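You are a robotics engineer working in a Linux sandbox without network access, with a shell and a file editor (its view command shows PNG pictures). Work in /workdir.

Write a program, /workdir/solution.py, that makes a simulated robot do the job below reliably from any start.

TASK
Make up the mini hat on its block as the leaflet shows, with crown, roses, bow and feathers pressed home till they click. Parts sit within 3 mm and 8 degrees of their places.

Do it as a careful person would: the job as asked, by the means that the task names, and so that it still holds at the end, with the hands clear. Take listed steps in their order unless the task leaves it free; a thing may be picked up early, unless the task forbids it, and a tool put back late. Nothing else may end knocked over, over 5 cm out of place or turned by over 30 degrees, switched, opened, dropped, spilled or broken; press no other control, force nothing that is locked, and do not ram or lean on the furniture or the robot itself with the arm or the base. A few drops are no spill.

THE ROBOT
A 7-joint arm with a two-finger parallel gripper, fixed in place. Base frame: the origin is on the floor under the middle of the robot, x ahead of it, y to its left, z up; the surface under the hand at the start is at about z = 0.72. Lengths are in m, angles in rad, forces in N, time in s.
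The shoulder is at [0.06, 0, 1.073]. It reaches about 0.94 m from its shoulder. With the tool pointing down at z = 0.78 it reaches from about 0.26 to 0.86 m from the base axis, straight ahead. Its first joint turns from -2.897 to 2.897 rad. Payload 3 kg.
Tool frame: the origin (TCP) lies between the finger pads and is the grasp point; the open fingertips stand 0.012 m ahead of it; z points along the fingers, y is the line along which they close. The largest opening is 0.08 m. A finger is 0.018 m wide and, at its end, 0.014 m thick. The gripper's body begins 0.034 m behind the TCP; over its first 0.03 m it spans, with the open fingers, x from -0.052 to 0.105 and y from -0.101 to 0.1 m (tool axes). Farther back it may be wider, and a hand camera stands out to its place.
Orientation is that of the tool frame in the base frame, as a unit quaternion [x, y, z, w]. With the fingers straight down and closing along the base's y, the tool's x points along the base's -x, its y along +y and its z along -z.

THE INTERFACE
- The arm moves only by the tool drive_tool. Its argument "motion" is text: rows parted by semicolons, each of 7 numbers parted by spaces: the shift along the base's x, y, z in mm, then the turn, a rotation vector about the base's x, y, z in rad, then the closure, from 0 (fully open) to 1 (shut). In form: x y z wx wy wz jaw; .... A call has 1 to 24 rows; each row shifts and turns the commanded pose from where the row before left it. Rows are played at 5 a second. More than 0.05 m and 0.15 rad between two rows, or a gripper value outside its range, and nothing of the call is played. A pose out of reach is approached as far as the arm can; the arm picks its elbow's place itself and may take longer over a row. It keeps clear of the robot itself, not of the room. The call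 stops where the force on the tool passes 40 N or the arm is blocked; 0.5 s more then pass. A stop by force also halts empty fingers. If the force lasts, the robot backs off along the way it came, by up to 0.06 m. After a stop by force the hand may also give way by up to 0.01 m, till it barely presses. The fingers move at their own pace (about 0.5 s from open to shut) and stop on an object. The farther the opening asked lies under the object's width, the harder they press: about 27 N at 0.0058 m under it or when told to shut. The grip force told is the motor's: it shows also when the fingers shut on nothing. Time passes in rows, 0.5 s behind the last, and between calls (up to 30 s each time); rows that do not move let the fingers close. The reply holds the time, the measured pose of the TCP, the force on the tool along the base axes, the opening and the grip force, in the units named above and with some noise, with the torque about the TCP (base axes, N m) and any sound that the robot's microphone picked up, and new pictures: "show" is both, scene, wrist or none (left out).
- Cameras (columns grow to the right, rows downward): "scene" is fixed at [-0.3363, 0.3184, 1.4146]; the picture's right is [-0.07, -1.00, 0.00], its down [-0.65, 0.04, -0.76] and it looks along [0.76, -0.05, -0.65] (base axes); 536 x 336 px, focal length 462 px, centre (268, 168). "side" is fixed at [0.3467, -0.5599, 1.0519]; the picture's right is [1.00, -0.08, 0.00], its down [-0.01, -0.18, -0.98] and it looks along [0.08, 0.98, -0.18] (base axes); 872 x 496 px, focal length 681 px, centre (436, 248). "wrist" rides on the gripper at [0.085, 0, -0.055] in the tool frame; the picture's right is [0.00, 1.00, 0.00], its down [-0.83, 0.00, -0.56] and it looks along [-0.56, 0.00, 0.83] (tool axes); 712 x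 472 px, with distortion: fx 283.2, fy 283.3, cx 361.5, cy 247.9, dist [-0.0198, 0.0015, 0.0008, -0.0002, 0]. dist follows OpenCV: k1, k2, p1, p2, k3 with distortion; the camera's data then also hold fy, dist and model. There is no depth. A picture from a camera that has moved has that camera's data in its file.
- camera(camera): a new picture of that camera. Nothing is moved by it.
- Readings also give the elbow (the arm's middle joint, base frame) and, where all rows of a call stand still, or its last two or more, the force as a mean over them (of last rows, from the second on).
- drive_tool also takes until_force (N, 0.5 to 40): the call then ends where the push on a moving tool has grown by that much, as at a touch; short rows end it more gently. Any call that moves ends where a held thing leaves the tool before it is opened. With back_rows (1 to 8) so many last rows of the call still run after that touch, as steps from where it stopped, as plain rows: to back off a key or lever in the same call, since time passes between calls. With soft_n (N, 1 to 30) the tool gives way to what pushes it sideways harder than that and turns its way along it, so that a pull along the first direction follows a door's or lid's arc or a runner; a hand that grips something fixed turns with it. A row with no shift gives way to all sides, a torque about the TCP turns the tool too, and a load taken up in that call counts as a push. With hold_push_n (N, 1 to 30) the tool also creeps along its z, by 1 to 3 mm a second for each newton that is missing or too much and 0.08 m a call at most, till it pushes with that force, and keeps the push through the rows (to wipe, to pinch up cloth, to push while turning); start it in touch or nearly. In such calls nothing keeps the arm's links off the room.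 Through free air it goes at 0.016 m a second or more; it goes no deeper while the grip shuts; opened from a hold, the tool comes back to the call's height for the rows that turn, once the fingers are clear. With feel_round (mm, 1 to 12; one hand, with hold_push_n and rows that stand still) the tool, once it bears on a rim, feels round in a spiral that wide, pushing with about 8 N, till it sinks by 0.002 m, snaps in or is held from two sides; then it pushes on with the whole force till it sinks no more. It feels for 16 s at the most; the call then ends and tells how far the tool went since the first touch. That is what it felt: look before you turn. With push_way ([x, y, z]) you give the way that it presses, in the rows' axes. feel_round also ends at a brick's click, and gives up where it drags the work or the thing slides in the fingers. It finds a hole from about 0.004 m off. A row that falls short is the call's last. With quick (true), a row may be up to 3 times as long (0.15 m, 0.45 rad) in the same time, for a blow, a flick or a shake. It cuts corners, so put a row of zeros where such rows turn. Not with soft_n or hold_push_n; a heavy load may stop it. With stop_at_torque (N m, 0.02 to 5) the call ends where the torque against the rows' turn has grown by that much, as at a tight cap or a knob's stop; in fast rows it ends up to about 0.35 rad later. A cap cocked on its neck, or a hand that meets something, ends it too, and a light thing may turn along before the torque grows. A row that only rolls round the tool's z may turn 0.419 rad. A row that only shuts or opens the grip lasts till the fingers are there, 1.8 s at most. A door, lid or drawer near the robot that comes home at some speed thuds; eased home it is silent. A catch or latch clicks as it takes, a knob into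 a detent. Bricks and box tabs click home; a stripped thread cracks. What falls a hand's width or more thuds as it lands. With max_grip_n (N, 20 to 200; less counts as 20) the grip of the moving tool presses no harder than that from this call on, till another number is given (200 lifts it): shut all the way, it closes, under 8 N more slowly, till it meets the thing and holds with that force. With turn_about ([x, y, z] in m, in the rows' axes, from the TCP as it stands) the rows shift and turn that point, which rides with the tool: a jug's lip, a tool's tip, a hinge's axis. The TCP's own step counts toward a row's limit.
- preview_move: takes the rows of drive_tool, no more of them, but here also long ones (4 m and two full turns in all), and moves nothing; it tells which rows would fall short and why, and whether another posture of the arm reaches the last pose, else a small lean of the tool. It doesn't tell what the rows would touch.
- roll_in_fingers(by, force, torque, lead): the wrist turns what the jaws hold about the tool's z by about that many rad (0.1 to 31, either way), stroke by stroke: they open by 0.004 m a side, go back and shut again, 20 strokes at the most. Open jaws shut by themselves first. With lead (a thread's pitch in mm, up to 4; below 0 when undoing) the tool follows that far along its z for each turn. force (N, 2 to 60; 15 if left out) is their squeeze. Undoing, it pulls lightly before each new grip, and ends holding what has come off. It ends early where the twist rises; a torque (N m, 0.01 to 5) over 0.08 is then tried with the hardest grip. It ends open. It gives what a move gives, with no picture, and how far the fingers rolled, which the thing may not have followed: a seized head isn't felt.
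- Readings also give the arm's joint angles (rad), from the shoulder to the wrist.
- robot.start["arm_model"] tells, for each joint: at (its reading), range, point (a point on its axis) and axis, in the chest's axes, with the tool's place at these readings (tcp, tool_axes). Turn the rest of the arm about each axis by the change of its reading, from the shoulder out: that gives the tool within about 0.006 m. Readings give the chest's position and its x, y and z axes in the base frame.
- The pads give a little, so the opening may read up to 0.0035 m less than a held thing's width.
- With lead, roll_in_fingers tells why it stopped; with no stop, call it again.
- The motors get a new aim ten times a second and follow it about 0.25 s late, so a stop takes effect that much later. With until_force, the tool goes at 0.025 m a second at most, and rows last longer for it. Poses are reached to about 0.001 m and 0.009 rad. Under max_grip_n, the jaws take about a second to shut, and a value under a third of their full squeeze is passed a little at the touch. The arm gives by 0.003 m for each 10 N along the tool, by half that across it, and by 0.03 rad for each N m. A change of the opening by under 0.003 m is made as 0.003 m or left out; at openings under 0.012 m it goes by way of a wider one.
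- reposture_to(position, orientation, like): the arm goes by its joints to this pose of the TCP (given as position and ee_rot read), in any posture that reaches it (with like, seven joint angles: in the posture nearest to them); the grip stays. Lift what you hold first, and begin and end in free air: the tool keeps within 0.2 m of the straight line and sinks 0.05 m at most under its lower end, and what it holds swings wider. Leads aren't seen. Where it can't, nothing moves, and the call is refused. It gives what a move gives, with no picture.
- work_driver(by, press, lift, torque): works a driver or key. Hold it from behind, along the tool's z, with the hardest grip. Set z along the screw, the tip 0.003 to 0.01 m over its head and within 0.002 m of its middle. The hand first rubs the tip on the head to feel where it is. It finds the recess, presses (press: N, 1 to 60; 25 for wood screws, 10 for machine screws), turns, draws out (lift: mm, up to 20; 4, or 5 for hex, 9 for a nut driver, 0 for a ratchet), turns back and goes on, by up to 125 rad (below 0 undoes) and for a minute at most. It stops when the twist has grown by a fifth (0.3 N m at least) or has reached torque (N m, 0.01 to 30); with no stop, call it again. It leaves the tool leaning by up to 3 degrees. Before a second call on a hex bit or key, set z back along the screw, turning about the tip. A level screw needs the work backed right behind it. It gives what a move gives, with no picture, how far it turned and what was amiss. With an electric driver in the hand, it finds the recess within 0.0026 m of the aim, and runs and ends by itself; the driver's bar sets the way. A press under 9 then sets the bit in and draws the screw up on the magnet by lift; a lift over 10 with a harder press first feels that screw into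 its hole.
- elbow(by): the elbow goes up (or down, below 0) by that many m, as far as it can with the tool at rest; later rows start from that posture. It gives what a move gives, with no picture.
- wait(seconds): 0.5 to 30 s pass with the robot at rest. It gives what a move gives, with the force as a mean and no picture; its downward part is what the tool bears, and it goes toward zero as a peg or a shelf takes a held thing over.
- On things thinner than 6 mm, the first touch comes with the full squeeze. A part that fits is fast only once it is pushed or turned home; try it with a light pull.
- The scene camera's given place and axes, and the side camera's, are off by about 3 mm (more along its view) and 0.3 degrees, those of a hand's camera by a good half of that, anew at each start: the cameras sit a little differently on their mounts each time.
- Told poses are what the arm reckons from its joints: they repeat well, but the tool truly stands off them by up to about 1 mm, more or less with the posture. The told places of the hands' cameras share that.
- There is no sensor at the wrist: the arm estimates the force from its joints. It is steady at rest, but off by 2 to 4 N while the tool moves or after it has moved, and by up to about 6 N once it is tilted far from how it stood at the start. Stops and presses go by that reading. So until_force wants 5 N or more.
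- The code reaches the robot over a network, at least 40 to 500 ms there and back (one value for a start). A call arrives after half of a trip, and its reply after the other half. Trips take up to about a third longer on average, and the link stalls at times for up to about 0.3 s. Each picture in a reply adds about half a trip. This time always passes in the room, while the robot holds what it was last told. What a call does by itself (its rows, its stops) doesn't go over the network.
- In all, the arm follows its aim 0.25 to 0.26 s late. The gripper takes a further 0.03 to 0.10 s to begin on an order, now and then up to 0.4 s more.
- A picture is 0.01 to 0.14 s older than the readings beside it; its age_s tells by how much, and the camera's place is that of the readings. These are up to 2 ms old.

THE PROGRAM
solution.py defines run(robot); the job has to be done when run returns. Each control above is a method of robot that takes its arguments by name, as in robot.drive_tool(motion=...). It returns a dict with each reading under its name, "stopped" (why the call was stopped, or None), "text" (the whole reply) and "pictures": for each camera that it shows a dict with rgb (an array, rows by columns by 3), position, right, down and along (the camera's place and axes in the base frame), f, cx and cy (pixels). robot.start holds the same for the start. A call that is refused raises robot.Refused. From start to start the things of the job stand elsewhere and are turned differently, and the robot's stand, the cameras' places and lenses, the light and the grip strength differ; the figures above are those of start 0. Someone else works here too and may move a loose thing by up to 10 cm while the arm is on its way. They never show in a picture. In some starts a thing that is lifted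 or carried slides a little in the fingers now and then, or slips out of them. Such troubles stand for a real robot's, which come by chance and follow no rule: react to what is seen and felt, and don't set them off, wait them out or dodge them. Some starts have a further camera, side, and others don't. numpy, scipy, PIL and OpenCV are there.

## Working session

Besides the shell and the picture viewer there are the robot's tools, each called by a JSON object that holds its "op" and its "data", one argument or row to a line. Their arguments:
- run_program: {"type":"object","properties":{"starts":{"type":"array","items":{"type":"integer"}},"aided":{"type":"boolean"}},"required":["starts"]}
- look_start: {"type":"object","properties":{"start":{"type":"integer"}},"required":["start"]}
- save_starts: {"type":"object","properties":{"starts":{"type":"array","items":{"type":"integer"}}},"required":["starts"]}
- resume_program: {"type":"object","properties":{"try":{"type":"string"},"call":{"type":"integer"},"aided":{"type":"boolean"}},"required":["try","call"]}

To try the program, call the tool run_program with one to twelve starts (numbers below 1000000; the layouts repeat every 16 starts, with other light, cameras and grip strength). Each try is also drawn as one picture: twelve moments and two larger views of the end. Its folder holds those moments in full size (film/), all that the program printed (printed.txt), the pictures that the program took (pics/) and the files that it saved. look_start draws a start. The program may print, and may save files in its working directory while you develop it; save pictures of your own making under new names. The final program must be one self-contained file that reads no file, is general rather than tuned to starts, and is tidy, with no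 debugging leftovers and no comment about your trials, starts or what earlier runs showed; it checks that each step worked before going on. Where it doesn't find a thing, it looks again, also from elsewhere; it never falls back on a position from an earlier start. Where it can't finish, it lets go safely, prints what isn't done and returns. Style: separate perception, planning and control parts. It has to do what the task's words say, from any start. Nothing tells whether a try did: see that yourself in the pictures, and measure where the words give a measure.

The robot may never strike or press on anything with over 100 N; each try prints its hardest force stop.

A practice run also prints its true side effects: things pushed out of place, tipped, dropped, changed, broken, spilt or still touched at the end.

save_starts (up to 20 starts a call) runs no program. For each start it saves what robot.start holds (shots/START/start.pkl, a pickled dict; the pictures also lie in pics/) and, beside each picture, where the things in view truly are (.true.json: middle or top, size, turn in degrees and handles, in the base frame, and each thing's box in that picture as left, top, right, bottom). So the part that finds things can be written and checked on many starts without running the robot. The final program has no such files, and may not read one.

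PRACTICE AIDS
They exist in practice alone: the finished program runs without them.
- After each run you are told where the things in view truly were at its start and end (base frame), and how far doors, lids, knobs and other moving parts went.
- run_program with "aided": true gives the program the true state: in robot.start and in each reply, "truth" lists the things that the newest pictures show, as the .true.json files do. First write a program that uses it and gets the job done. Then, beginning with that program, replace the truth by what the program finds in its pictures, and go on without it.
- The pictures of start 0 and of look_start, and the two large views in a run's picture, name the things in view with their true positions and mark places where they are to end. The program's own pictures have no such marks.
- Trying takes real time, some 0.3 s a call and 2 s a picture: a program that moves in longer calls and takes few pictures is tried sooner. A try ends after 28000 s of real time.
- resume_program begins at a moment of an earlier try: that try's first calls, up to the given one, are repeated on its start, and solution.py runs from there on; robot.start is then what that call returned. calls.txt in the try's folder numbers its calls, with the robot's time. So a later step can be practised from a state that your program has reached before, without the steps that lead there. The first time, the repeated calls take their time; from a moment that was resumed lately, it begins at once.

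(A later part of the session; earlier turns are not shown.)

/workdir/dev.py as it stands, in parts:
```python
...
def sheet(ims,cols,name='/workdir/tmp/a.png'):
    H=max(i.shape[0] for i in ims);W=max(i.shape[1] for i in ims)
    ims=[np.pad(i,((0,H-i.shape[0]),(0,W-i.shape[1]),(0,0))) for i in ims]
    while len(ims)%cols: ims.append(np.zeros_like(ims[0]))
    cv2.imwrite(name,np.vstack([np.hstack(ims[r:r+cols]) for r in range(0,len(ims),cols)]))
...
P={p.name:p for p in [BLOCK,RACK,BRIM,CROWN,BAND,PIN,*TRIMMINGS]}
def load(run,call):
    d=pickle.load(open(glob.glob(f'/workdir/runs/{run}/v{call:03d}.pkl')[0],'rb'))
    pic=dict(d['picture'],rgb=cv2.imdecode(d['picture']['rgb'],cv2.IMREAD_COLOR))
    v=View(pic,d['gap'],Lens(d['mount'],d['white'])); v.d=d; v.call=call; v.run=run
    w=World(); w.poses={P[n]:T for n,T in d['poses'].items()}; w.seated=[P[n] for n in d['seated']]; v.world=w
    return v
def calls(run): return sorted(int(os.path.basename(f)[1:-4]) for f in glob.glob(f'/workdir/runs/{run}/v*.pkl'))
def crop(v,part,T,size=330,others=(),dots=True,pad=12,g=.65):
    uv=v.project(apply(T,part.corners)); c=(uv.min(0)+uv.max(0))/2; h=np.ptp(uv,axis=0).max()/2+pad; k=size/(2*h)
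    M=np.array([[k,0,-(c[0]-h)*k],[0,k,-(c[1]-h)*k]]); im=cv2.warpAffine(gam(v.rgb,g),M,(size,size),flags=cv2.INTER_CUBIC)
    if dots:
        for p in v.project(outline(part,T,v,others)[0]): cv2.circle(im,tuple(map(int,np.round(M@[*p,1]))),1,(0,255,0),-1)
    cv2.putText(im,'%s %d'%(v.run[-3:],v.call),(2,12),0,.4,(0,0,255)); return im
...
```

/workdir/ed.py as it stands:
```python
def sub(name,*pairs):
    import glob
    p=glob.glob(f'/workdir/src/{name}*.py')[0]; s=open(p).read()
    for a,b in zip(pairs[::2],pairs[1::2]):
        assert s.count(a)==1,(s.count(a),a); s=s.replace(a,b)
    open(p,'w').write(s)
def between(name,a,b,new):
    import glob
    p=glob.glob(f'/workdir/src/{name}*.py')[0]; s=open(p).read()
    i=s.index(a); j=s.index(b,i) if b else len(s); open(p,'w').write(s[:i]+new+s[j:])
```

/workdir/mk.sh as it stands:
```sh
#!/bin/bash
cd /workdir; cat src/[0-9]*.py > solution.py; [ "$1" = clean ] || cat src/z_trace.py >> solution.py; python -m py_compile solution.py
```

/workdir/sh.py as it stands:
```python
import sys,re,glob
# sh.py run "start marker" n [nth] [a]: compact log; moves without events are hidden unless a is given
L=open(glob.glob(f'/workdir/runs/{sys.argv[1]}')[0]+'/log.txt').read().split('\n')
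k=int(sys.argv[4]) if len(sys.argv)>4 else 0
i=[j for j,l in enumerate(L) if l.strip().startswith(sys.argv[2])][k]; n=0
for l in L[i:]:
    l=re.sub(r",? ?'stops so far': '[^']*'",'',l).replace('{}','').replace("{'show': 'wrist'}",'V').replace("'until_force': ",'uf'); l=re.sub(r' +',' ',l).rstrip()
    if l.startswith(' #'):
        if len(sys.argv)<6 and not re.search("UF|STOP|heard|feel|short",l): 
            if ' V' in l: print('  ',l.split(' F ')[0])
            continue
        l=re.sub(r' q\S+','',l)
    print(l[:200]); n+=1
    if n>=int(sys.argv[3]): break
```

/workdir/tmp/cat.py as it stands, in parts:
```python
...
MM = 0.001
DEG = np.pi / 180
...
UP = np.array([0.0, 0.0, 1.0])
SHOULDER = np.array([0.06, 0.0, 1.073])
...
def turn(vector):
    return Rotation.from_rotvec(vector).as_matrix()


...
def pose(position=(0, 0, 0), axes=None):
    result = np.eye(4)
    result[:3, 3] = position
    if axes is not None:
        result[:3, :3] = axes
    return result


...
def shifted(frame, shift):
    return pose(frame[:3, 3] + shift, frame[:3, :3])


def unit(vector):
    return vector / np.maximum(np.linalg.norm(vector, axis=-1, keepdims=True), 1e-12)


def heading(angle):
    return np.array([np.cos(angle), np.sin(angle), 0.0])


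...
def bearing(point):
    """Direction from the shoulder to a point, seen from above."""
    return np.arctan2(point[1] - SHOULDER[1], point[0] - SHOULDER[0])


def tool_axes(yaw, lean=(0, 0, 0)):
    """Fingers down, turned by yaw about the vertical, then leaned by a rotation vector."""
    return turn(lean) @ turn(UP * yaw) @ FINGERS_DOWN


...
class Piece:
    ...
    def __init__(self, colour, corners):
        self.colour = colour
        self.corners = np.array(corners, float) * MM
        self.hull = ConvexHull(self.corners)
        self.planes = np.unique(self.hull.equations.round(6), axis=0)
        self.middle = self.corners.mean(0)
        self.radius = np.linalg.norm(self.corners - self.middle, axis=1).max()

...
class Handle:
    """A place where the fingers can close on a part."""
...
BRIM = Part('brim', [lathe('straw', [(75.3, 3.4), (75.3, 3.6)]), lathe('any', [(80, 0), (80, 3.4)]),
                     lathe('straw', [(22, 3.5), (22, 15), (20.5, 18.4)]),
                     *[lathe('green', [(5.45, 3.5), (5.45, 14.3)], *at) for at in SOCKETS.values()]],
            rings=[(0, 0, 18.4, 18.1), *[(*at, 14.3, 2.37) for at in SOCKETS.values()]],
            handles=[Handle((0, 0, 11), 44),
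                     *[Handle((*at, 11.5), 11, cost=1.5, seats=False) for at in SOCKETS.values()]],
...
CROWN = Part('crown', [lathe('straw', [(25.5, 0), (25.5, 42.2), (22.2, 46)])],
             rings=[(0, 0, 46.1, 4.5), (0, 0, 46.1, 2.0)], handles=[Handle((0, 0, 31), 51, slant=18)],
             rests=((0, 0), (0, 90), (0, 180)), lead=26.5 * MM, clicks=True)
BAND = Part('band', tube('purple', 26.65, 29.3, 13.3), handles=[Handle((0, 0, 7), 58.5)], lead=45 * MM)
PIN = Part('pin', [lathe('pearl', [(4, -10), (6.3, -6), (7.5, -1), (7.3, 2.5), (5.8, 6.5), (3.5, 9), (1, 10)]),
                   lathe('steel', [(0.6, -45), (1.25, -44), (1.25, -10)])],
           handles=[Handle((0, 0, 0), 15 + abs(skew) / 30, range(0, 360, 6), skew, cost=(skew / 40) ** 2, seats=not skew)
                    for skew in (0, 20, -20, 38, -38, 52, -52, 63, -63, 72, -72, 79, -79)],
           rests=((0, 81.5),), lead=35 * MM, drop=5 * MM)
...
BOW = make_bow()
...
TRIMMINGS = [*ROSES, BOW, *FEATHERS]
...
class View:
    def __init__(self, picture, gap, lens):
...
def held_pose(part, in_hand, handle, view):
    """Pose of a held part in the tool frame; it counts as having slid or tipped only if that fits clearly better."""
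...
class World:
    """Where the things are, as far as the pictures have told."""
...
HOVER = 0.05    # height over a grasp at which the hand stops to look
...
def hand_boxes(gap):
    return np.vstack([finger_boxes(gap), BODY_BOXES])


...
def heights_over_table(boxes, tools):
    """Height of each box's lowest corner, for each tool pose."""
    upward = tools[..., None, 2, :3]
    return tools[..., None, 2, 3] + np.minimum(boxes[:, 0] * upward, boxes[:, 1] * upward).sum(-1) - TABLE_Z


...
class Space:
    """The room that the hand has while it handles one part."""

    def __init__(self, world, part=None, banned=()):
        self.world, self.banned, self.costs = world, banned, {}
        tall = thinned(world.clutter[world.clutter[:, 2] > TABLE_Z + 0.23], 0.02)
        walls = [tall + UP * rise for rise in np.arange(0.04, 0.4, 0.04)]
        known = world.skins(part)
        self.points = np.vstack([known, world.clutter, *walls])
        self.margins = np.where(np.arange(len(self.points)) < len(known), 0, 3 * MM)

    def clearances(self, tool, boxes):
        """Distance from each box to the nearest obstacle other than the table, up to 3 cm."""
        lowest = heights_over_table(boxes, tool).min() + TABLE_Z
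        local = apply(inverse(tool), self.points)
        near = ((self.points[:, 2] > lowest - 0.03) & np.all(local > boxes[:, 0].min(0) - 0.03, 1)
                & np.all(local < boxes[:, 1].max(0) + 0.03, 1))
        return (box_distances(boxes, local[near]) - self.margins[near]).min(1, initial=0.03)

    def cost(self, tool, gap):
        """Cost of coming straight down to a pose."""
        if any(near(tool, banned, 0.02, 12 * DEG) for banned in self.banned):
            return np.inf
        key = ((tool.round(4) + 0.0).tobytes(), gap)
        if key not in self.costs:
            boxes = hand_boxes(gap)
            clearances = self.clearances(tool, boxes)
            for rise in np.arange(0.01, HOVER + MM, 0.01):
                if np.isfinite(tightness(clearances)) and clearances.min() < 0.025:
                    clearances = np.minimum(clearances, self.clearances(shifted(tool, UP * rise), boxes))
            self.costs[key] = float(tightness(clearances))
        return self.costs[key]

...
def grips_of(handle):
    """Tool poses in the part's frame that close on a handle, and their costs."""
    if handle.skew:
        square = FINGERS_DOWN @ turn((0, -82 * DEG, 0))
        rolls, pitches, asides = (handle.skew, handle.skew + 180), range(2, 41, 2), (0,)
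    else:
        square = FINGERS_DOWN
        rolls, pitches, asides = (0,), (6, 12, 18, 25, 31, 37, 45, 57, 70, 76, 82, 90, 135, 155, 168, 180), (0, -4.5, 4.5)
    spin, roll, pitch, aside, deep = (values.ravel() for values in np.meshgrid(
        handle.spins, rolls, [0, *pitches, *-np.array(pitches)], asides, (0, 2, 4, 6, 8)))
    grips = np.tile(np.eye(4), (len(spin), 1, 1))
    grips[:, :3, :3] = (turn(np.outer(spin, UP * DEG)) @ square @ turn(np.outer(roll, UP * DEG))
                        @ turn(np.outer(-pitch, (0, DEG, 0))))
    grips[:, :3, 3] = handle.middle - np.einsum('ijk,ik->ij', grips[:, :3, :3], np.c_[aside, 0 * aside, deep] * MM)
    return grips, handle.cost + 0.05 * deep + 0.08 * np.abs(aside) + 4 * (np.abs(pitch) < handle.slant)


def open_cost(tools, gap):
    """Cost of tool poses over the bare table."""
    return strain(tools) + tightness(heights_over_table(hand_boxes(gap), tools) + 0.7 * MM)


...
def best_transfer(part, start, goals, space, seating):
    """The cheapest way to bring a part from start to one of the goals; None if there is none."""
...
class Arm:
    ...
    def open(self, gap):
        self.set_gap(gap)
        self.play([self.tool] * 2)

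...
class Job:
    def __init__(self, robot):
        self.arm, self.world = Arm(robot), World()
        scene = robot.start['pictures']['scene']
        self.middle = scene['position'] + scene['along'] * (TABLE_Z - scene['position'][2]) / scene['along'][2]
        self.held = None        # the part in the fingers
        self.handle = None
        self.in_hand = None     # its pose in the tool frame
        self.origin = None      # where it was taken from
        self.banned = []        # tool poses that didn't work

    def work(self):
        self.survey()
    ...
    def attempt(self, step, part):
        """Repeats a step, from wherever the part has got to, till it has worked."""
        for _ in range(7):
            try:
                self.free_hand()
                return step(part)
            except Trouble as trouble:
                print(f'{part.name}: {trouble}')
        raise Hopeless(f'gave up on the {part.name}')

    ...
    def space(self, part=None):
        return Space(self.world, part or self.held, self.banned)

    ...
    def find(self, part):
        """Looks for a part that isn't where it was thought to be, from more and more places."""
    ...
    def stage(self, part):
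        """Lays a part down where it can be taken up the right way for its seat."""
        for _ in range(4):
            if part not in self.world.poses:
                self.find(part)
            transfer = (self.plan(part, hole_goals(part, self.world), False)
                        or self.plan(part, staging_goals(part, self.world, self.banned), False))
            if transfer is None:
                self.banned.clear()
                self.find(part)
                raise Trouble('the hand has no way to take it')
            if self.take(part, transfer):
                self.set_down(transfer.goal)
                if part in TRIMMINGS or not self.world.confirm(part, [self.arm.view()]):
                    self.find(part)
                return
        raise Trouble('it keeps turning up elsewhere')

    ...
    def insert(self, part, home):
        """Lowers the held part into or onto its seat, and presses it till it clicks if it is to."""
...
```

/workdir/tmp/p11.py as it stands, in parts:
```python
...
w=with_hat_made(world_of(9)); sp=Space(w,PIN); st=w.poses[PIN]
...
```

View /workdir/runs/048_start217/film.png

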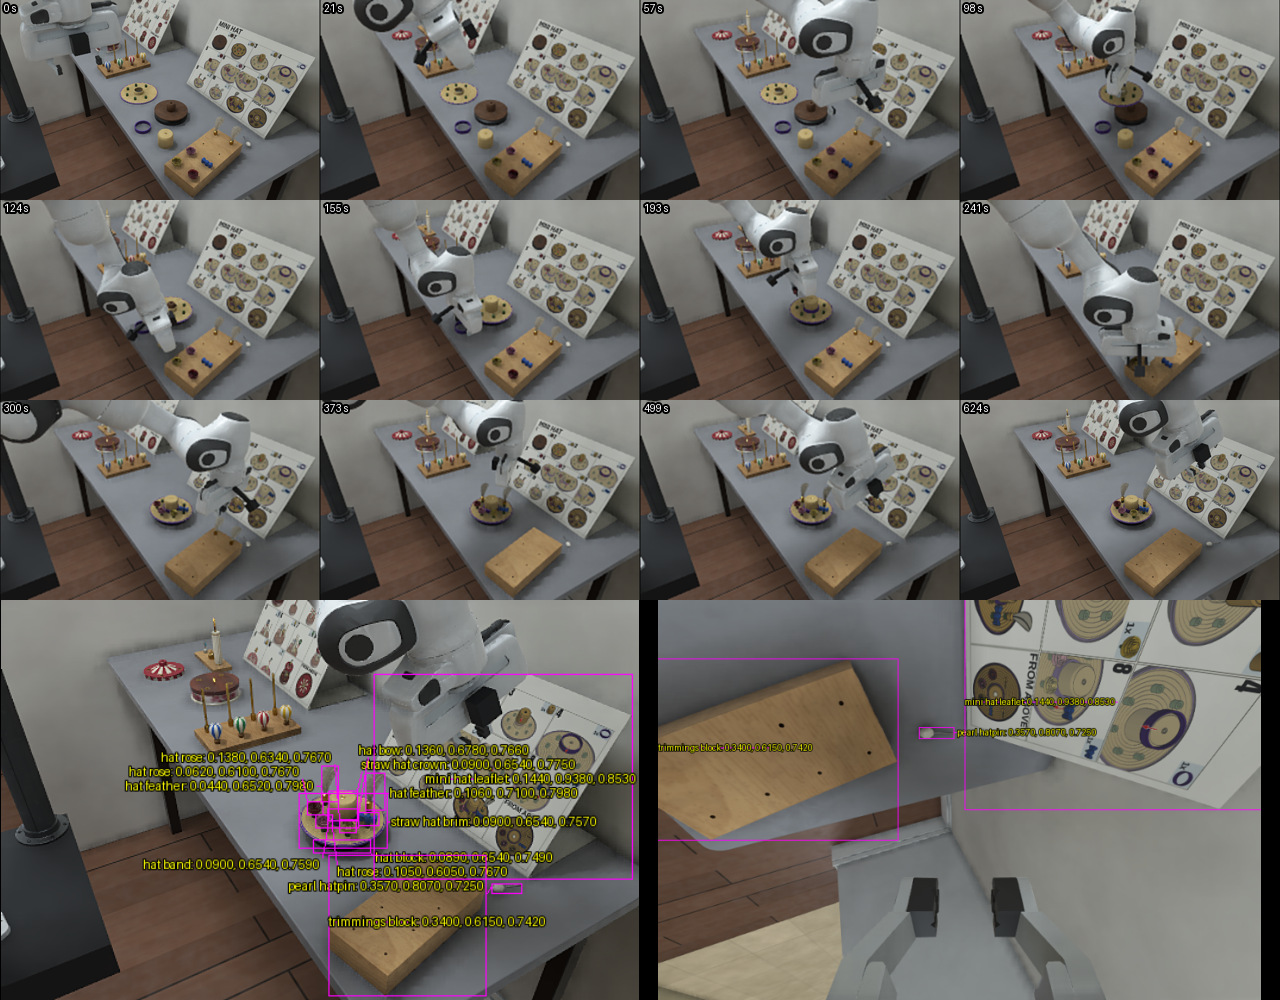

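```bash
cd /workdir && grep -n -A16 "^> take pin$" runs/048_start217/log.txt | cut -c1-170 | head -20; for r in $(ls -d runs/0[34]*_start* | awk -F_start '$2%16==9'); do echo $r; grep -A9 "plan pin" $r/log.txt | head -11 | cut -c1-150; done
```

```text
353:> take pin
354-   #249 374s [103.5 707.0 881.8 y136 l0] F [1.1, -0.6, -2.0] g13.8 q0.10    
355-   #250 377s [351.2 785.2 883.4 y191 l16] F [1.6, 0.5, -2.6] g79.9 q0.19    
356-   #251 379s [352.9 784.2 784.8 y191 l16] F [0.5, -0.7, -0.4] g79.9 q0.19    
357-   #252 380s [352.9 784.1 784.7 y191 l16] F [0.4, -0.7, -0.3] g79.9 q0.19  {'show': 'wrist'}  
358-  confirm pin True [353.0 787.1 727.7 y-25.7 t81.5] m0.67(s0.71 c0.91 n80)  (0.1s)
359-   #253 381s [353.0 784.5 775.8 y193 l16] F [1.1, -0.3, -1.1] g79.9 q0.21    
360-   #254 384s [352.2 785.2 739.2 y193 l16] F [2.4, 0.5, 0.0] g79.9 q0.20  {'until_force': 7}  
361-   #255 385s [353.1 784.6 735.3 y193 l16] F [1.0, -0.2, 0.1] g79.9 q0.21  {'until_force': 7}  
362-   #256 386s [353.4 785.1 737.4 y193 l16] F [1.8, -0.3, 1.9] g13.2 q0.21    
363-!! pin: the fingers missed it
364-> release
365-   #257 388s [353.0 784.9 735.2 y193 l16] F [1.4, -0.3, -0.1] g23.2 q0.21    
366-   #258 389s [353.2 784.8 785.4 y193 l16] F [1.8, 0.6, 0.0] g23.2 q0.22    
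367-> find pin
368-   #260 391s [353.0 784.4 898.3 y193 l16] F [0.1, -0.2, -0.1] g23.2 q0.20    
369-   #261 396s [316.6 731.8 897.3 y8 l1] F [2.8, 0.6, -0.9] g23.2 q-0.33    
runs/034_start9
runs/035_start57
  plan pink rose cost 0.5 h[ 0.  0. 11.] grip [0. 0. 6.] at [317.9 579.0 781.3 y37 l0] to [40.5 638.9 779.4 y-49 l0] (1.1s)
> take pink rose
   #149 277s [46.3 682.7 831.0 y26 l1] F [1.8, 2.3, -1.9] g32.4 q-0.02    
   #150 279s [317.2 579.6 831.1 y37 l0] F [1.3, 1.7, -0.3] g40.6 q-0.12    
   #151 280s [317.6 579.4 831.2 y37 l0] F [1.3, 2.1, -2.5] g40.6 q-0.13  {'show': 'wrist'}  
  confirm pink rose True [318.0 578.8 764.3 y13.1 t0.0] m0.57(s0.60 c0.91 n57) err(1.0 -0.2 0.3) true y13 t0 (0.1s)
   #152 282s [318.3 579.0 822.4 y37 l0] F [1.7, 3.9, -1.1] g40.6 q-0.12    
   #153 285s [317.7 579.0 784.1 y37 l0] F [3.3, 2.6, 2.0] g40.6 q-0.10  {'until_force': 7}  
   #154 286s [317.5 578.4 781.7 y37 l0] F [2.7, 1.7, 0.7] g40.6 q-0.10  {'until_force': 7}  
   #155 288s [317.7 578.5 781.9 y37 l0] F [0.6, 1.1, 1.3] g26.2 q-0.11    
--
runs/039_start73
  plan pink rose cost 0.5 h[ 0.  0. 11.] grip [0. 0. 6.] at [317.3 579.1 781.2 y37 l0] to [104.6 605.2 779.6 y47 l0] (0.9s)
> take pink rose
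   #153 209s [61.1 610.7 831.1 y-2 l1] F [0.3, 0.9, -0.7] g33.3 q-0.15    
   #154 212s [316.2 579.9 831.0 y37 l0] F [-0.4, 1.3, -0.6] g41.3 q-0.15    
   #155 213s [317.6 579.6 831.4 y37 l0] F [-0.2, 0.7, -1.0] g41.3 q-0.15  {'show': 'wrist'}  
  confirm pink rose True [318.1 579.8 764.2 y13.2 t0.0] m0.60(s0.64 c0.89 n56) err(1.1 0.8 0.2) true y13 t0 (0.1s)
   #156 214s [318.4 579.1 821.0 y37 l0] F [0.0, 0.3, -0.8] g41.3 q-0.14    
   #157 217s [317.8 580.6 785.3 y37 l0] F [1.6, 0.4, 1.2] g41.3 q-0.14  {'until_force': 7}  
   #158 218s [318.7 579.2 781.6 y38 l0] F [0.5, 0.7, 1.3] g41.3 q-0.15  {'until_force': 7}  
   #159 219s [318.3 579.2 781.6 y38 l0] F [-1.1, 0.2, 3.5] g26.0 q-0.15    
--
runs/048_start217
  plan pink rose cost 0.5 h[ 0.  0. 11.] grip [0. 0. 6.] at [317.3 578.6 781.0 y37 l0] to [104.8 604.3 779.5 y47 l0] (1.2s)
> take pink rose
   #137 206s [61.8 610.0 831.1 y-3 l0] F [-0.2, -1.0, -2.9] g32.4 q-0.09    
   #138 207s [316.9 578.9 831.1 y37 l0] F [-2.2, 2.2, -0.8] g40.5 q-0.08    
   #139 208s [316.8 579.0 831.3 y37 l0] F [0.1, 2.4, -1.1] g40.5 q-0.08  {'show': 'wrist'}  
  confirm pink rose True [316.7 578.8 764.0 y13.3 t0.0] m0.58(s0.60 c0.93 n55)  (0.1s)
   #140 209s [316.5 577.9 820.8 y37 l0] F [1.6, 1.7, -1.4] g40.5 q-0.07    
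   #141 212s [317.2 579.6 785.3 y37 l0] F [0.9, -0.6, -0.6] g40.5 q-0.06  {'until_force': 7}  
   #142 213s [316.9 578.3 781.0 y37 l0] F [1.7, 0.3, 0.4] g40.5 q-0.06  {'until_force': 7}  
   #143 214s [316.7 578.3 781.0 y37 l0] F [1.0, 0.0, 0.7] g26.2 q-0.06    
--grep: runs/034_start9/log.txt: No such file or directory
```

```bash
cd /workdir && for r in runs/035_start57 runs/039_start73; do echo $r; grep -A22 "plan pin " $r/log.txt | head -26 | cut -c1-190 | sed 's/ F \[[^]]*\]//'; done; grep -h -A14 "^> take pin$" runs/0[34]*/log.txt | grep -B1 -A0 "held pin" | grep -o " g[0-9.]* " | sort | uniq -c
```

```text
runs/035_start57
  plan pin cost 13.2 h[0. 0. 0.] grip [ 0. -0.  8.] at [353.4 785.1 735.4 y191 l16] to [-133.9 553.1 735.4 y29 l16] (0.6s)
> take pin
   #253 472s [143.0 639.2 884.4 y49 l1] g13.7 q0.04    
   #254 476s [353.2 785.9 885.2 y191 l16] g79.4 q0.43    
   #255 478s [353.7 784.8 785.4 y191 l16] g79.4 q0.40    
   #256 479s [353.6 784.7 785.1 y191 l16] g79.4 q0.40  {'show': 'wrist'}  
  confirm pin True [354.0 786.6 727.7 y-25.8 t81.5] m0.70(s0.74 c0.90 n82) err(1.4 -0.9 0.1) true y66 t82 (0.1s)
   #257 480s [353.7 784.8 775.1 y193 l16] g79.4 q0.41    
   #258 483s [353.1 783.7 738.7 y193 l16] g79.4 q0.40  {'until_force': 7}  
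   #259 485s [353.7 784.3 736.0 y193 l16] g79.4 q0.41  {'until_force': 7}  
   #260 487s [354.6 785.1 738.4 y193 l16] g17.8 q0.41    
   #261 488s [354.4 783.9 766.1 y193 l16] g17.8 q0.42    
   #262 490s [354.6 786.1 768.4 y193 l16] g17.8 q0.42    
   #263 491s [354.5 786.0 768.1 y193 l16] g17.8 q0.42  {'show': 'wrist'}  
  held pin m0.27(s0.32 c0.70 n98) d[-4.8 -0.1 14.3] r[-0.2 -1.2 -0.2]; m0.27(s0.32 c0.69 n98) d[-8.2 -0.1 17.2] r[-0.  -0.2 -0.1]; err(-0.5 -1.7 0.1) true y52 t83
> set_down
   #264 493s [353.9 785.9 888.8 y193 l16] g17.8 q0.46    
   #265 498s [-135.2 553.8 888.6 y35 l21] g17.8 q0.13    
   #266 501s [-136.8 553.7 761.2 y34 l21] g17.5 q0.12    
   #267 504s [-135.8 554.5 738.3 y34 l22] g17.5 q0.09  {'until_force': 6} UF 
> release
   #268 505s [-135.8 554.5 738.2 y34 l22] g23.5 q0.09    
   #269 507s [-135.7 554.3 788.5 y34 l22] g23.5 q0.11    
--
  plan pin cost 4.1 h[0. 0. 0.] grip [-5.  0.  8.] at [-133.8 551.1 737.8 y93 l45] to [83.6 648.4 816.7 y-46 l37] (0.7s)
> take pin
runs/039_start73
  plan pin cost 13.2 h[0. 0. 0.] grip [ 0. -0.  8.] at [352.6 785.4 735.4 y191 l16] to [-134.3 553.8 735.4 y29 l16] (0.5s)
> take pin
   #265 378s [101.1 708.4 882.8 y138 l0] g13.6 q0.09    
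   #266 380s [353.3 784.9 885.2 y191 l16] g79.7 q0.20    
   #267 382s [351.4 786.1 784.4 y191 l16] g79.7 q0.15    
   #268 382s [352.4 785.7 784.2 y191 l16] g79.7 q0.15  {'show': 'wrist'}  
  confirm pin True [353.1 786.7 727.7 y-25.7 t81.5] m0.77(s0.79 c0.94 n82) err(0.5 -0.8 0.1) true y66 t82 (0.0s)
   #269 383s [352.2 784.5 776.1 y193 l16] g79.7 q0.17    
   #270 386s [352.8 784.1 739.1 y193 l16] g79.7 q0.18  {'until_force': 7}  
   #271 387s [352.7 784.7 735.8 y193 l16] g79.7 q0.17  {'until_force': 7}  
   #272 389s [353.0 785.5 738.0 y193 l16] g14.6 q0.17    
   #273 390s [352.8 783.1 762.6 y193 l16] g14.6 q0.18    
   #274 390s [352.9 785.1 766.2 y193 l16] g14.6 q0.18    
   #275 391s [352.8 785.1 766.0 y193 l16] g14.6 q0.18  {'show': 'wrist'}  
  held pin m0.25(s0.26 c0.88 n91) d[-3.8 -0.1 13.8] r[-1.3 -1.   1.9]; m0.19(s0.21 c0.83 n91) d[-5.6 -0.3 16.9] r[ 0.7  1.  -1. ]; err(-9.9 -13.0 2.3) true y28 t82
> set_down
   #276 393s [352.9 784.9 885.4 y193 l16] g14.6 q0.21    
   #277 397s [-134.5 554.7 886.1 y28 l16] g14.6 q-0.16    
   #278 399s [-135.2 554.8 760.3 y28 l16] g14.6 q-0.05    
   #279 402s [-134.6 553.7 737.8 y28 l15] g14.6 q-0.04  {'until_force': 6} UF 
> release
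   #280 403s [-134.6 553.7 737.8 y28 l15] g23.6 q-0.04    
   #281 404s [-134.2 553.4 787.8 y28 l15] g23.6 q-0.03    
--
  plan pin cost 4.3 h[0. 0. 0.] grip [-5.  0.  8.] at [-132.0 547.1 736.6 y62 l45] to [95.4 649.2 816.6 y47 l37] (0.6s)
> take pin
      2  g12.8 
      7  g12.9 
     13  g13.0 
      4  g13.1 
     13  g13.2 
     15  g13.3 
      1  g13.4 
      1  g13.5 
      1  g13.7 
      1  g14.6 
      1  g14.8 
      1  g14.9 
      2  g15.0 
      2  g15.1 
      1  g15.2 
      3  g15.3 
      2  g15.4 
      1  g15.6 
      1  g15.7 
      1  g15.9 
      1  g17.8 
```

```bash
cd /workdir && cat > tmp/p217.py <<'E'
import sys; sys.path.insert(0,'/workdir')
from dev import *
W=pickle.load(open('/workdir/runs/048_start217/world.pkl','rb')); w=World(); w.raised=W['raised']; w.clutter=W['clutter']; w.poses={P[n]:T for n,T in W['poses'].items()}
w.seated=[BRIM,CROWN,BAND,*TRIMMINGS]
sp=Space(w,PIN); T=w.poses[PIN]; print(T[:3,3], np.linalg.norm((T[:3,3]-SHOULDER)[:2]))
# free search over tool poses about the pearl
R=[]
for yaw in range(-135,225,6):
  for lean in range(0,46,3):
    for ld in (-60,-30,0,30,60):
      for deep in (4,8):
        for aside in (-4.5,0,4.5):
          b=bearing(T[:3,3]); A=tool_axes(b+yaw*DEG,heading(b+ld*DEG-np.pi/2)*lean*DEG)
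          tool=pose(T[:3,3]-A@np.array([aside,0,deep])*MM,A)
          c=open_cost(tool,.029)
          if np.isfinite(c):
            c2=sp.cost(tool,.029)
            if np.isfinite(c2): R.append((c+c2,yaw,lean,ld,deep,aside,np.degrees(np.arcsin(abs(A[:,1]@T[:3,2])))))
R.sort(); print(len(R)); 
for r in R[:12]: print(np.round(r,1))
print(sorted({(r[1],r[2]) for r in R}))
E
time python tmp/p217.py
```

```text
[0.35 0.79 0.73] 0.8428658481697434
1
[  3.8 183.   18.    0.    8.   -4.5   3.6]
[(183, 18)]
real	0m4.300s
user	0m4.398s
sys	0m0.093s
```

```bash
cd /workdir && cat >> tmp/p217.py <<'E'
b=bearing(T[:3,3])
for yaw in (0,170,180,190):
  for lean in (12,15,18,21,24,30):
    A=tool_axes(b+yaw*DEG,heading(b-np.pi/2)*lean*DEG); tool=pose(T[:3,3]-A@np.array([0,0,8])*MM,A)
    along=A[:,2]; wrist=tool[:3,3]-.207*along-SHOULDER; wrist=wrist-.088*unit(wrist-(wrist@along)*along)
    print(yaw,lean,'stretch %.3f'%np.linalg.norm(wrist),(sp.clearances(tool,hand_boxes(.029))*1000).round(1),(heights_over_table(hand_boxes(.029),tool)*1000).round(1)[[0,2]])
E
sed -i 's/^for yaw in range(-135,225,6):/for yaw in range(0):/' tmp/p217.py; python tmp/p217.py; cat src/t_reach2.py
```

```text
[0.35 0.79 0.73] 0.8428658481697434
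0
[]
0 12 stretch 0.728 [30.  30.  30.  23.7 12.5 24.2 30.   0.  30. ] [1.4 1.4]
0 15 stretch 0.720 [30.  30.  30.  21.6 10.2 21.9 30.   0.  30. ] [0.9 0.9]
0 18 stretch 0.713 [30.  30.  29.8 19.6  7.7 19.5 30.   0.  30. ] [0.5 0.5]
0 21 stretch 0.706 [30.  30.  29.2 17.7  5.2 16.9 30.   0.  30. ] [0.1 0.1]
0 24 stretch 0.700 [30.  30.  28.6 16.1  2.6 14.1 30.   0.  30. ] [-0.2 -0.2]
0 30 stretch 0.690 [30.  30.  27.5 13.3  0.   8.1 30.   0.  30. ] [-0.9 -0.9]
170 12 stretch 0.728 [26.4 17.9 30.  30.   6.7 22.9  6.2 21.5 30. ] [0.3 1.9]
170 15 stretch 0.720 [25.8 15.9 30.  30.   4.4 20.1  2.9 25.2 30. ] [-0.4  1.6]
170 18 stretch 0.713 [25.1 14.2 30.  30.   1.9 17.4  0.1 29.7 30. ] [-1.   1.3]
170 21 stretch 0.706 [24.6 12.7 30.  30.   0.  14.2  0.  30.  30. ] [-1.7  1.1]
170 24 stretch 0.700 [24.1 11.3 30.  30.   0.  11.   0.  30.  30. ] [-2.3  0.8]
170 30 stretch 0.690 [23.4  8.1 30.  30.   0.   4.   0.  30.  30. ] [-3.4  0.4]
180 12 stretch 0.728 [30.  23.7 30.  30.  12.5 24.2  6.7 10.2 30. ] [1.4 1.4]
180 15 stretch 0.720 [30.  21.6 30.  30.  10.2 21.9  3.4 15.7 30. ] [0.9 0.9]
180 18 stretch 0.713 [29.8 19.6 30.  30.   7.7 19.5  0.1 21.5 30. ] [0.5 0.5]
180 21 stretch 0.706 [29.2 17.7 30.  30.   5.2 16.9  0.  27.4 30. ] [0.1 0.1]
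180 24 stretch 0.700 [28.6 16.1 30.  30.   2.6 14.1  0.  30.  30. ] [-0.2 -0.2]
180 30 stretch 0.690 [27.5 13.3 30.  30.   0.   8.1  0.  30.  30. ] [-0.9 -0.9]
190 12 stretch 0.728 [30.  28.4 30.  30.  17.3 25.8  6.6  7.  30. ] [1.9 0.3]
190 15 stretch 0.720 [30.  26.3 30.  30.  15.  23.3  3.1 12.4 30. ] [ 1.6 -0.4]
190 18 stretch 0.713 [30.  24.3 30.  30.  12.6 20.8  0.  18.  30. ] [ 1.3 -1. ]
190 21 stretch 0.706 [30.  22.3 30.  30.  10.1 18.1  0.  23.8 30. ] [ 1.1 -1.7]
190 24 stretch 0.700 [30.  20.4 30.  30.   7.5 15.   0.  29.4 30. ] [ 0.8 -2.3]
190 30 stretch 0.690 [30.  17.1 30.  30.   2.2  8.6  0.  30.  30. ] [ 0.4 -3.4]
def run(robot):
    d=Dev(robot)
    def prev(P):
        a=d.aim; out=[]
        for T in P:
            for p in glide(a,T,.3,.7):
                out.append(' '.join('%.5f'%v for v in [*(p[:3,3]-a[:3,3])*1000,*rotvec(p[:3,:3]@a[:3,:3].T),0])); a=p
        return 'would fall short' not in robot.preview_move(motion=';'.join(out))
    def stretch(T):
        along=T[:3,2]; w=T[:3,3]-.207*along-SHOULDER; w=w-.088*unit(w-(w@along)*along); return np.linalg.norm(w)
    for th,side in ((0,0),(10,0),(18,0),(28,0),(20,40)):
        lo,hi=.7,.95
        for k in range(8):
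            r=(lo+hi)/2; T=pose([.06+r,0,.735],tool_axes(.5,heading((side-90)*DEG)*th*DEG))
            if prev([shifted(T,UP*.1),T]): lo=r
            else: hi=r
        d.say(th,side,round(lo,4),round(stretch(T),4))
    b=bearing(d.aim[:3,3])
    for r in (.78,.80,.81,.82,.825,.83,.835,.84,.85):
        T=pose(SHOULDER*(1,1,0)+heading(b)*r+UP*.99,tool_axes(b+.5,heading(b-np.pi/2)*2*DEG))
        if not prev([T]): d.say('no',r)
        d.go(T,hold=3); d.say('ERR',r,round(stretch(T),4),(d.tool-T)[:3,3]*1000,rotvec(d.tool[:3,:3]@T[:3,:3].T)/DEG)
        if stretch(T)>.73: break
```

```bash
cd /workdir && cat src/t_stuck2.py src/t_jam.py src/t_inject.py; sed -n 268,274p runs/048_start217/calls.txt | cut -c1-150
```

```text
def run(robot):
    d=Dev(robot)
    def go(T,gap,**k):
        rows=[];a=d.tool
        for p in glide(a,T,.03)+[T]:
            rows.append(' '.join('%.5f'%v for v in [*(p[:3,3]-a[:3,3])*1000,*rotvec(p[:3,:3]@a[:3,:3].T),1-gap/80])); a=p
        r=d.last=robot.drive_tool(motion=';'.join(rows),**k); return r
    def truth(name): return [t for t in go(d.tool,d.last['finger_gap']*1000,show='wrist')['truth'] if name in t['name']][0]
    def scan(name,T0,gap,pitch,span):
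        out=[]
        for yaw in np.arange(0,span,.6):
            go(pose(T0[:3,3],turn(UP*yaw*DEG)@T0[:3,:3]@turn((0,pitch*DEG,0))),gap); g=go(d.tool,0)['finger_gap']; r=go(d.tool,gap,show='wrist')
            t=[t for t in r['truth'] if name in t['name']][0]; y=apply(inverse(d.tool),np.array(t['centre']))[1]*1000
            out.append('%.1f:%.0f'%((tool_angles(d.tool)[0]/DEG-t['yaw'])%360,y))
            if abs(y)>3.5: out.append('STUCK'); break
        d.say(name,pitch,g,*out)
    def visit(c,z,gap,yaw):
        T=pose([c[0],c[1],z],tool_axes(bearing(c)+yaw)); U=d.tool.copy(); U[2,3]=.88; go(U,d.last['finger_gap']*1000); U=T.copy(); U[2,3]=.88; go(U,gap); go(U,gap); go(shifted(T,UP*.02),gap); go(T,gap); return T
    scan('band',d.tool,70,0,16)
def run(robot):
    d=Dev(robot); g=d.tool
    def tr():
        T=robot.camera(camera='wrist')['truth']
        d.say('    ',[(t['name'][:8],t['centre'],t['yaw'],t['tilt']) for t in T if 'trimm' in t['name'] or 'rose' in t['name'] and abs(t['centre'][0]-.46)<.01])
    tr(); d.grip(.036); tr(); d.grip(0,'close'); tr()
    d.by([0,0,.012],step=.002,until_force=5,tag='lift'); tr()
    T=d.tool; y=0
    for k,a in enumerate((8,-8,8,-8,0)):
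        d.rows([pose(T[:3,3]+UP*(k+.5)*.002,turn(UP*(a+y)/2*DEG)@T[:3,:3]),pose(T[:3,3]+UP*(k+1)*.002,turn(UP*a*DEG)@T[:3,:3])],'twist'); y=a; tr()

_state['cap'] = 2200
_line_up, _dropped = Job.line_up, set()
def _dropping_line_up(self, part):
    arm = self.arm
    rng = np.random.default_rng(int(abs(self.origin[0, 3]) * 1e5))
    if part in _VICTIMS and part not in _dropped:
        _dropped.add(part)
        tool = arm.tool
        goal = shifted(tool, UP * rng.uniform(0.0, 0.03) + heading(rng.uniform(0, 6.3)) * rng.uniform(0.003, 0.025))
        if part not in FEATHERS: goal[:3, :3] = turn(heading(rng.uniform(0, 6.3)) * rng.uniform(0.05, 0.25)) @ goal[:3, :3]
        with suppress(Trouble): arm.move(goal)
        _say('DROP', part.name)
        arm.robot.drive_tool(motion=';'.join(['0 0 0 0 0 0 %.3f' % max(0, 1 - (arm.gap + 0.008) / 0.08)] * 4))
        arm.play([arm.tool] * 4)
    return _line_up(self, part)
Job.line_up = _dropping_line_up
_VICTIMS = [CROWN, BOW, FEATHERS[1], PIN]
268 402.1 s preview_move
269 406.5 s drive_tool
270 407.2 s drive_tool
271 410.6 s drive_tool
272 411.9 s reposture_to
273 413.1 s reposture_to
274 414.0 s reposture_to
```

```bash
cd /workdir && python - <<'E'
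from ed import *
sub('10',"""           handles=[Handle((0, 0, 0), 15 + abs(skew) / 30, range(0, 360, 6), skew, cost=(skew / 40) ** 2, seats=not skew)
                    for skew in""","""           handles=[Handle((0, 0, 0), 15 + abs(skew) / 80, range(0, 360, 6), skew, cost=(skew / 40) ** 2, seats=not skew)
                    for skew in""")
sub('50',"""    def __init__(self, world, part=None, banned=()):
        self.world, self.banned, self.costs = world, banned, {}
""","""    def __init__(self, world, part=None, banned=(), leeway=0.0):
        self.world, self.banned, self.costs = world, banned, {}
        self.leeway = leeway    # by how much things may be lower than they are taken to be; a touch will tell
""",
"""            clearances = self.clearances(tool, boxes)
            for rise in np.arange(0.01, HOVER + MM, 0.01):
""","""            clearances = self.clearances(shifted(tool, UP * self.leeway), boxes)
            for rise in np.arange(self.leeway + 0.01, HOVER + MM, 0.01):
""",
"""        rolls, pitches, asides = (0,), (6, 12, 18, 25, 31, 37, 45, 57, 70, 76, 82, 90, 135, 155, 168, 180), (0, -4.5, 4.5)
""","""        rolls, asides = (0,), (0, -4.5, 4.5)
        pitches = (6, 12, 18, 25, 31, 37, 45, 57, 64, 70, 76, 82, 90, 100, 110, 135, 155, 168, 180)
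""")
sub('70',"""        self.banned = []        # tool poses that didn't work
""","""        self.banned = []        # tool poses that didn't work
        self.leeway = 0.0       # grows while there seems to be no room for the hand
""",
"""        for _ in range(7):
            try:
""","""        self.leeway = 0.0
        for _ in range(7):
            try:
""",
"return Space(self.world, part or self.held, self.banned)","return Space(self.world, part or self.held, self.banned, self.leeway)",
"""                self.banned.clear()
                self.find(part)
""","""                self.banned.clear()
                self.leeway += 2.5 * MM
                self.find(part)
""")
E
cat > tmp/p217b.py <<'E'
import sys; sys.path.insert(0,'/workdir')
from dev import *
W=pickle.load(open('/workdir/runs/048_start217/world.pkl','rb')); w=World(); w.raised=W['raised']; w.clutter=W['clutter']; w.poses={P[n]:T for n,T in W['poses'].items()}
w.seated=[BRIM,CROWN,BAND,*TRIMMINGS]
T0=w.poses[PIN]
for dr in (-3,0,3,8):
  for lee in (0,2.5,5,10):
    out=''
    for yaw in range(0,360,15):
        T=pose(T0[:3,3]+heading(bearing(T0[:3,3]))*dr*MM,turn(UP*yaw*DEG)@T0[:3,:3]); w.poses[PIN]=T
        tr=best_transfer(PIN,T,[(T,0)],Space(w,PIN,(),lee*MM),False); out+='x' if tr is None else '%d'%min(9,abs(tr.handle.skew)//10)
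    print(dr,lee,out,flush=True)
E
time python tmp/p217b.py
```

```text
-3 0 023357765322x22357765320
-3 2.5 022357765320022357765320
-3 5 022357633320022357653320
-3 10 022357633020023357633200
0 0 xxxxx7x65322x2356x7xxxxx
0 2.5 023357765320023357765320
0 5 023357653320023357663320
0 10 023357633020023357533200
3 0 xxxxxxxxxxxxxxxxxxxxxxxx
3 2.5 023357765320023367765320
3 5 023357763320023357765320
3 10 023357633020023357533200
8 0 xxxxxxxxxxxxxxxxxxxxxxxx
8 2.5 xxxxxxxxxxxxxxxxxxxxxxxx
8 5 x2356776332222336776532x
8 10 023357753302223367753300
real	3m50.506s
user	3m25.073s
sys	0m25.511s
```

```bash
cd /workdir && for r in runs/04[78]*; do echo -n "$r: "; awk '/^> insert/{p=$3} /find_hole/{printf "%s %s %s %s | ", p, $2,$3,$4}' $r/log.txt | sed 's/[][]//g' | cut -c1-200; echo; done; python sh.py 048_start214 "> take bow" 40 1 a | cut -c1-170 | sed 's/ q[-0-9.]* //' | head -44
```

```text
runs/047_start208: red -0.6 -0.4 -0. | pink  0.3 0.5 | yellow  0.4 0.1 | bow  0.2 -1.3 | left  1. 0.3 | right -0. -0.5 -0. | pin  0.4 -0.5 | 

runs/047_start209: red  0.2 0.2 | pink  0.2 0.1 | yellow  0.2 -0.5 | bow  0.3 -0.4 | left  0.1 -0.5 | right  0.2 -1.7 | pin -0.7 0.2 -0. | 

runs/047_start210: red -0.5 -0.3 -0. | pink -0.4 -0.5 -0. | yellow -0. 0.2 -0. | bow  0.2 -0.6 | left -0.3 -0.2 -0. | right -0.2 0.1 -0. | pin  0. 0.2 | 

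runs/047_start211: red  0.5 0.6 | pink -0.1 0.7 -0. | yellow -0.1 -0.1 -0. | bow -1.9 -0.5 -0. | left -0.1 -0. -0. | right -0.3 0.4 -0. | pin  0.7 -0.4 | 

runs/047_start212: red -0.7 -0.8 -0. | pink -0. 0.9 -0. | yellow  0.1 0.1 | bow -0.6 -0.4 -0. | left  0. -0.5 | right -0.3 0.2 -0. | pin -0.7 0.2 -0. | 

runs/047_start213: red -0. 0.6 -0. | pink -0.1 0. -0. | yellow  0.1 0.7 | bow -0.1 -0.2 -0. | left  0.2 -0.4 | right  0.4 -0.1 | pin  0.3 0.4 | 

runs/048_start214: red -0. -0.1 -0. | pink  0.6 -0.2 | yellow  0.3 -0.2 | bow -0.7 -1.7 -0. | left  1.6 -0.1 | right -0.1 -0.3 -0. | pin -0.2 0.1 -0. | 

runs/048_start215: red  0. 0. | pink  0.1 0. | yellow -0. -0.6 -0. | bow -0.4 0.3 -0. | left  0.8 0.3 | right -0.2 -0.4 -0. | pin  0.2 0.7 | 

runs/048_start216: red -0.1 -0. -0. | pink -0.3 -0.5 -0. | yellow -0.1 0.3 -0. | bow -0.5 -0. -0. | left  0.2 0.3 | right  0.2 0.6 | pin  0.2 0.4 | 

runs/048_start217: red -0.1 0.4 -0. | pink -0.1 0.1 -0. | yellow  0.1 0.5 | bow  0.3 0. | left  0.3 -0.1 | right  0.1 0.4 | 

runs/048_start218: red -0.4 0.2 -0. | pink -0. 0.1 -0. | yellow  0.2 0.2 | bow  0.4 0.5 | left -0.3 0.2 -0. | right  0.4 -0. | pin -0.1 -0.1 -0. | 

runs/048_start219: red -0.1 -1.8 -0. | pink -0.2 0.1 -0. | yellow  0.9 0.4 | bow  0.5 0.1 | left  0.5 0.1 | right -0.2 0.4 -0. | pin -1.4 0.1 -0. | 
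Traceback (most recent call last):
  File "/workdir/sh.py", line 5, in <module>
    i=[j for j,l in enumerate(L) if l.strip().startswith(sys.argv[2])][k]; n=0
      ~~~~~~~~~~~~~~~~~~~~~~~~~~~~~~~~~~~~~~~~~~~~~~~~~~~~~~~~~~~~~~~~^^^
IndexError: list index out of range
```

```bash
cd /workdir && ./mk.sh; python sh.py 048_start214 "> line_up bow" 32 0 a | cut -c1-170 | sed 's/ q[-0-9.]* //' | head -34; python - <<'E'
from dev import *
ims=[]
for run in ('048_start214','047_start211','047_start208','048_start215'):
    vs=[v for v in (load(run,c) for c in calls(run)[18:]) if v.d['held']=='bow']
    v=vs[-1]; h=BOW.handles[v.d['handle']]; T=v.tool@held_pose(BOW,v.d['in_hand'],h,v)
    ims.append(crop(v,BOW,T,size=360,pad=30))
sheet(ims,4)
E
```

```text
> line_up bow
 #196 333s [564.5 -215.5 831.1 y126 l1] F [-0.4, 0.1, -0.5] g11.0
 #197 336s [508.2 -19.9 830.9 y15 l1] F [-0.2, -1.6, 0.2] g11.0
 #198 337s [508.4 -20.6 803.3 y15 l0] F [1.5, 1.1, 0.9] g11.0
 #199 338s [508.3 -20.5 803.4 y15 l0] F [1.5, 1.1, 0.9] g11.0 V
 held bow m0.29(s0.48 c0.36 n37) d[-0.1 -0.2 8.1] r[-0. -0.1 -0.3]; m0.82(s0.87 c0.90 n28) d[ 0. -0.1 0.4] r[-0.5 2. -0.9];
 confirm brim True [456.1 -16.0 748.0 y12.7 t0.3] m0.56(s0.70 c0.64 n202) (0.2s)
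> insert bow
 #200 340s [508.8 -17.3 793.4 y14 l1] F [1.4, 0.8, 1.6] g11.0 {uf5}
 #201 342s [508.5 -18.2 786.5 y15 l1] F [0.9, -1.2, 1.0] g11.0 {uf5} UF
 #202 343s [508.6 -18.2 794.3 y15 l1] F [2.1, -2.0, 0.3] g11.0
 #203 345s [509.9 -17.9 790.1 y14 l1] F [1.2, -0.7, 2.3] g11.0 {uf5}
 #204 346s [509.9 -17.9 787.3 y15 l1] F [0.5, -0.3, 1.0] g11.0 {uf5} UF
 #205 347s [510.0 -17.9 794.7 y15 l1] F [-1.7, 0.4, -0.3] g11.0
 #206 348s [506.9 -18.1 791.0 y14 l1] F [0.4, 1.2, 0.5] g11.0 {uf5}
 #207 350s [508.4 -18.1 786.2 y14 l1] F [-1.0, -0.9, 1.2] g11.0 {uf5} UF
 #208 351s [508.2 -17.8 793.5 y14 l1] F [0.0, 0.1, 0.4] g11.0
 #209 353s [506.9 -18.6 790.1 y15 l1] F [-0.6, 0.3, 0.5] g11.0 {uf5}
 #210 355s [507.0 -18.4 785.0 y14 l1] F [-0.2, -0.8, 1.6] g11.0 {uf5} UF
 #211 356s [506.5 -18.5 792.9 y14 l1] F [-0.3, 0.2, -1.0] g11.0
 #212 357s [509.5 -16.4 788.8 y14 l1] F [0.1, -0.5, -1.0] g11.0 {uf5}
 #213 358s [508.8 -16.9 786.8 y15 l1] F [-0.6, -1.1, 1.3] g11.0 {uf5} UF
 #214 359s [508.7 -16.7 794.5 y15 l1] F [0.2, -0.7, 1.3] g11.0
 #215 361s [509.7 -19.5 790.7 y14 l1] F [-0.5, -0.4, 1.1] g11.0 {uf5}
 #216 363s [509.7 -19.5 786.0 y14 l1] F [-1.2, -0.6, 1.3] g11.0 {uf5} UF
 #217 364s [509.5 -19.6 793.5 y15 l1] F [-1.4, -1.7, 0.0] g11.0
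 #218 365s [510.9 -17.8 789.5 y15 l1] F [-0.4, -1.9, 1.2] g11.0 {uf5}
 #219 367s [510.6 -16.9 787.0 y14 l1] F [-0.7, -2.1, 2.2] g11.0 {uf5} UF
 #220 368s [510.7 -16.6 795.0 y14 l1] F [0.5, -3.3, -0.6] g11.0
 #221 369s [508.1 -20.1 790.9 y15 l1] F [-0.5, -0.4, -0.4] g11.0 {uf5}
 #222 371s [508.1 -19.7 781.9 y15 l1] F [-2.9, -2.0, 1.2] g11.0 {uf5}
 find_hole [-0.7 -1.7 -0. ] (0.1s)
```

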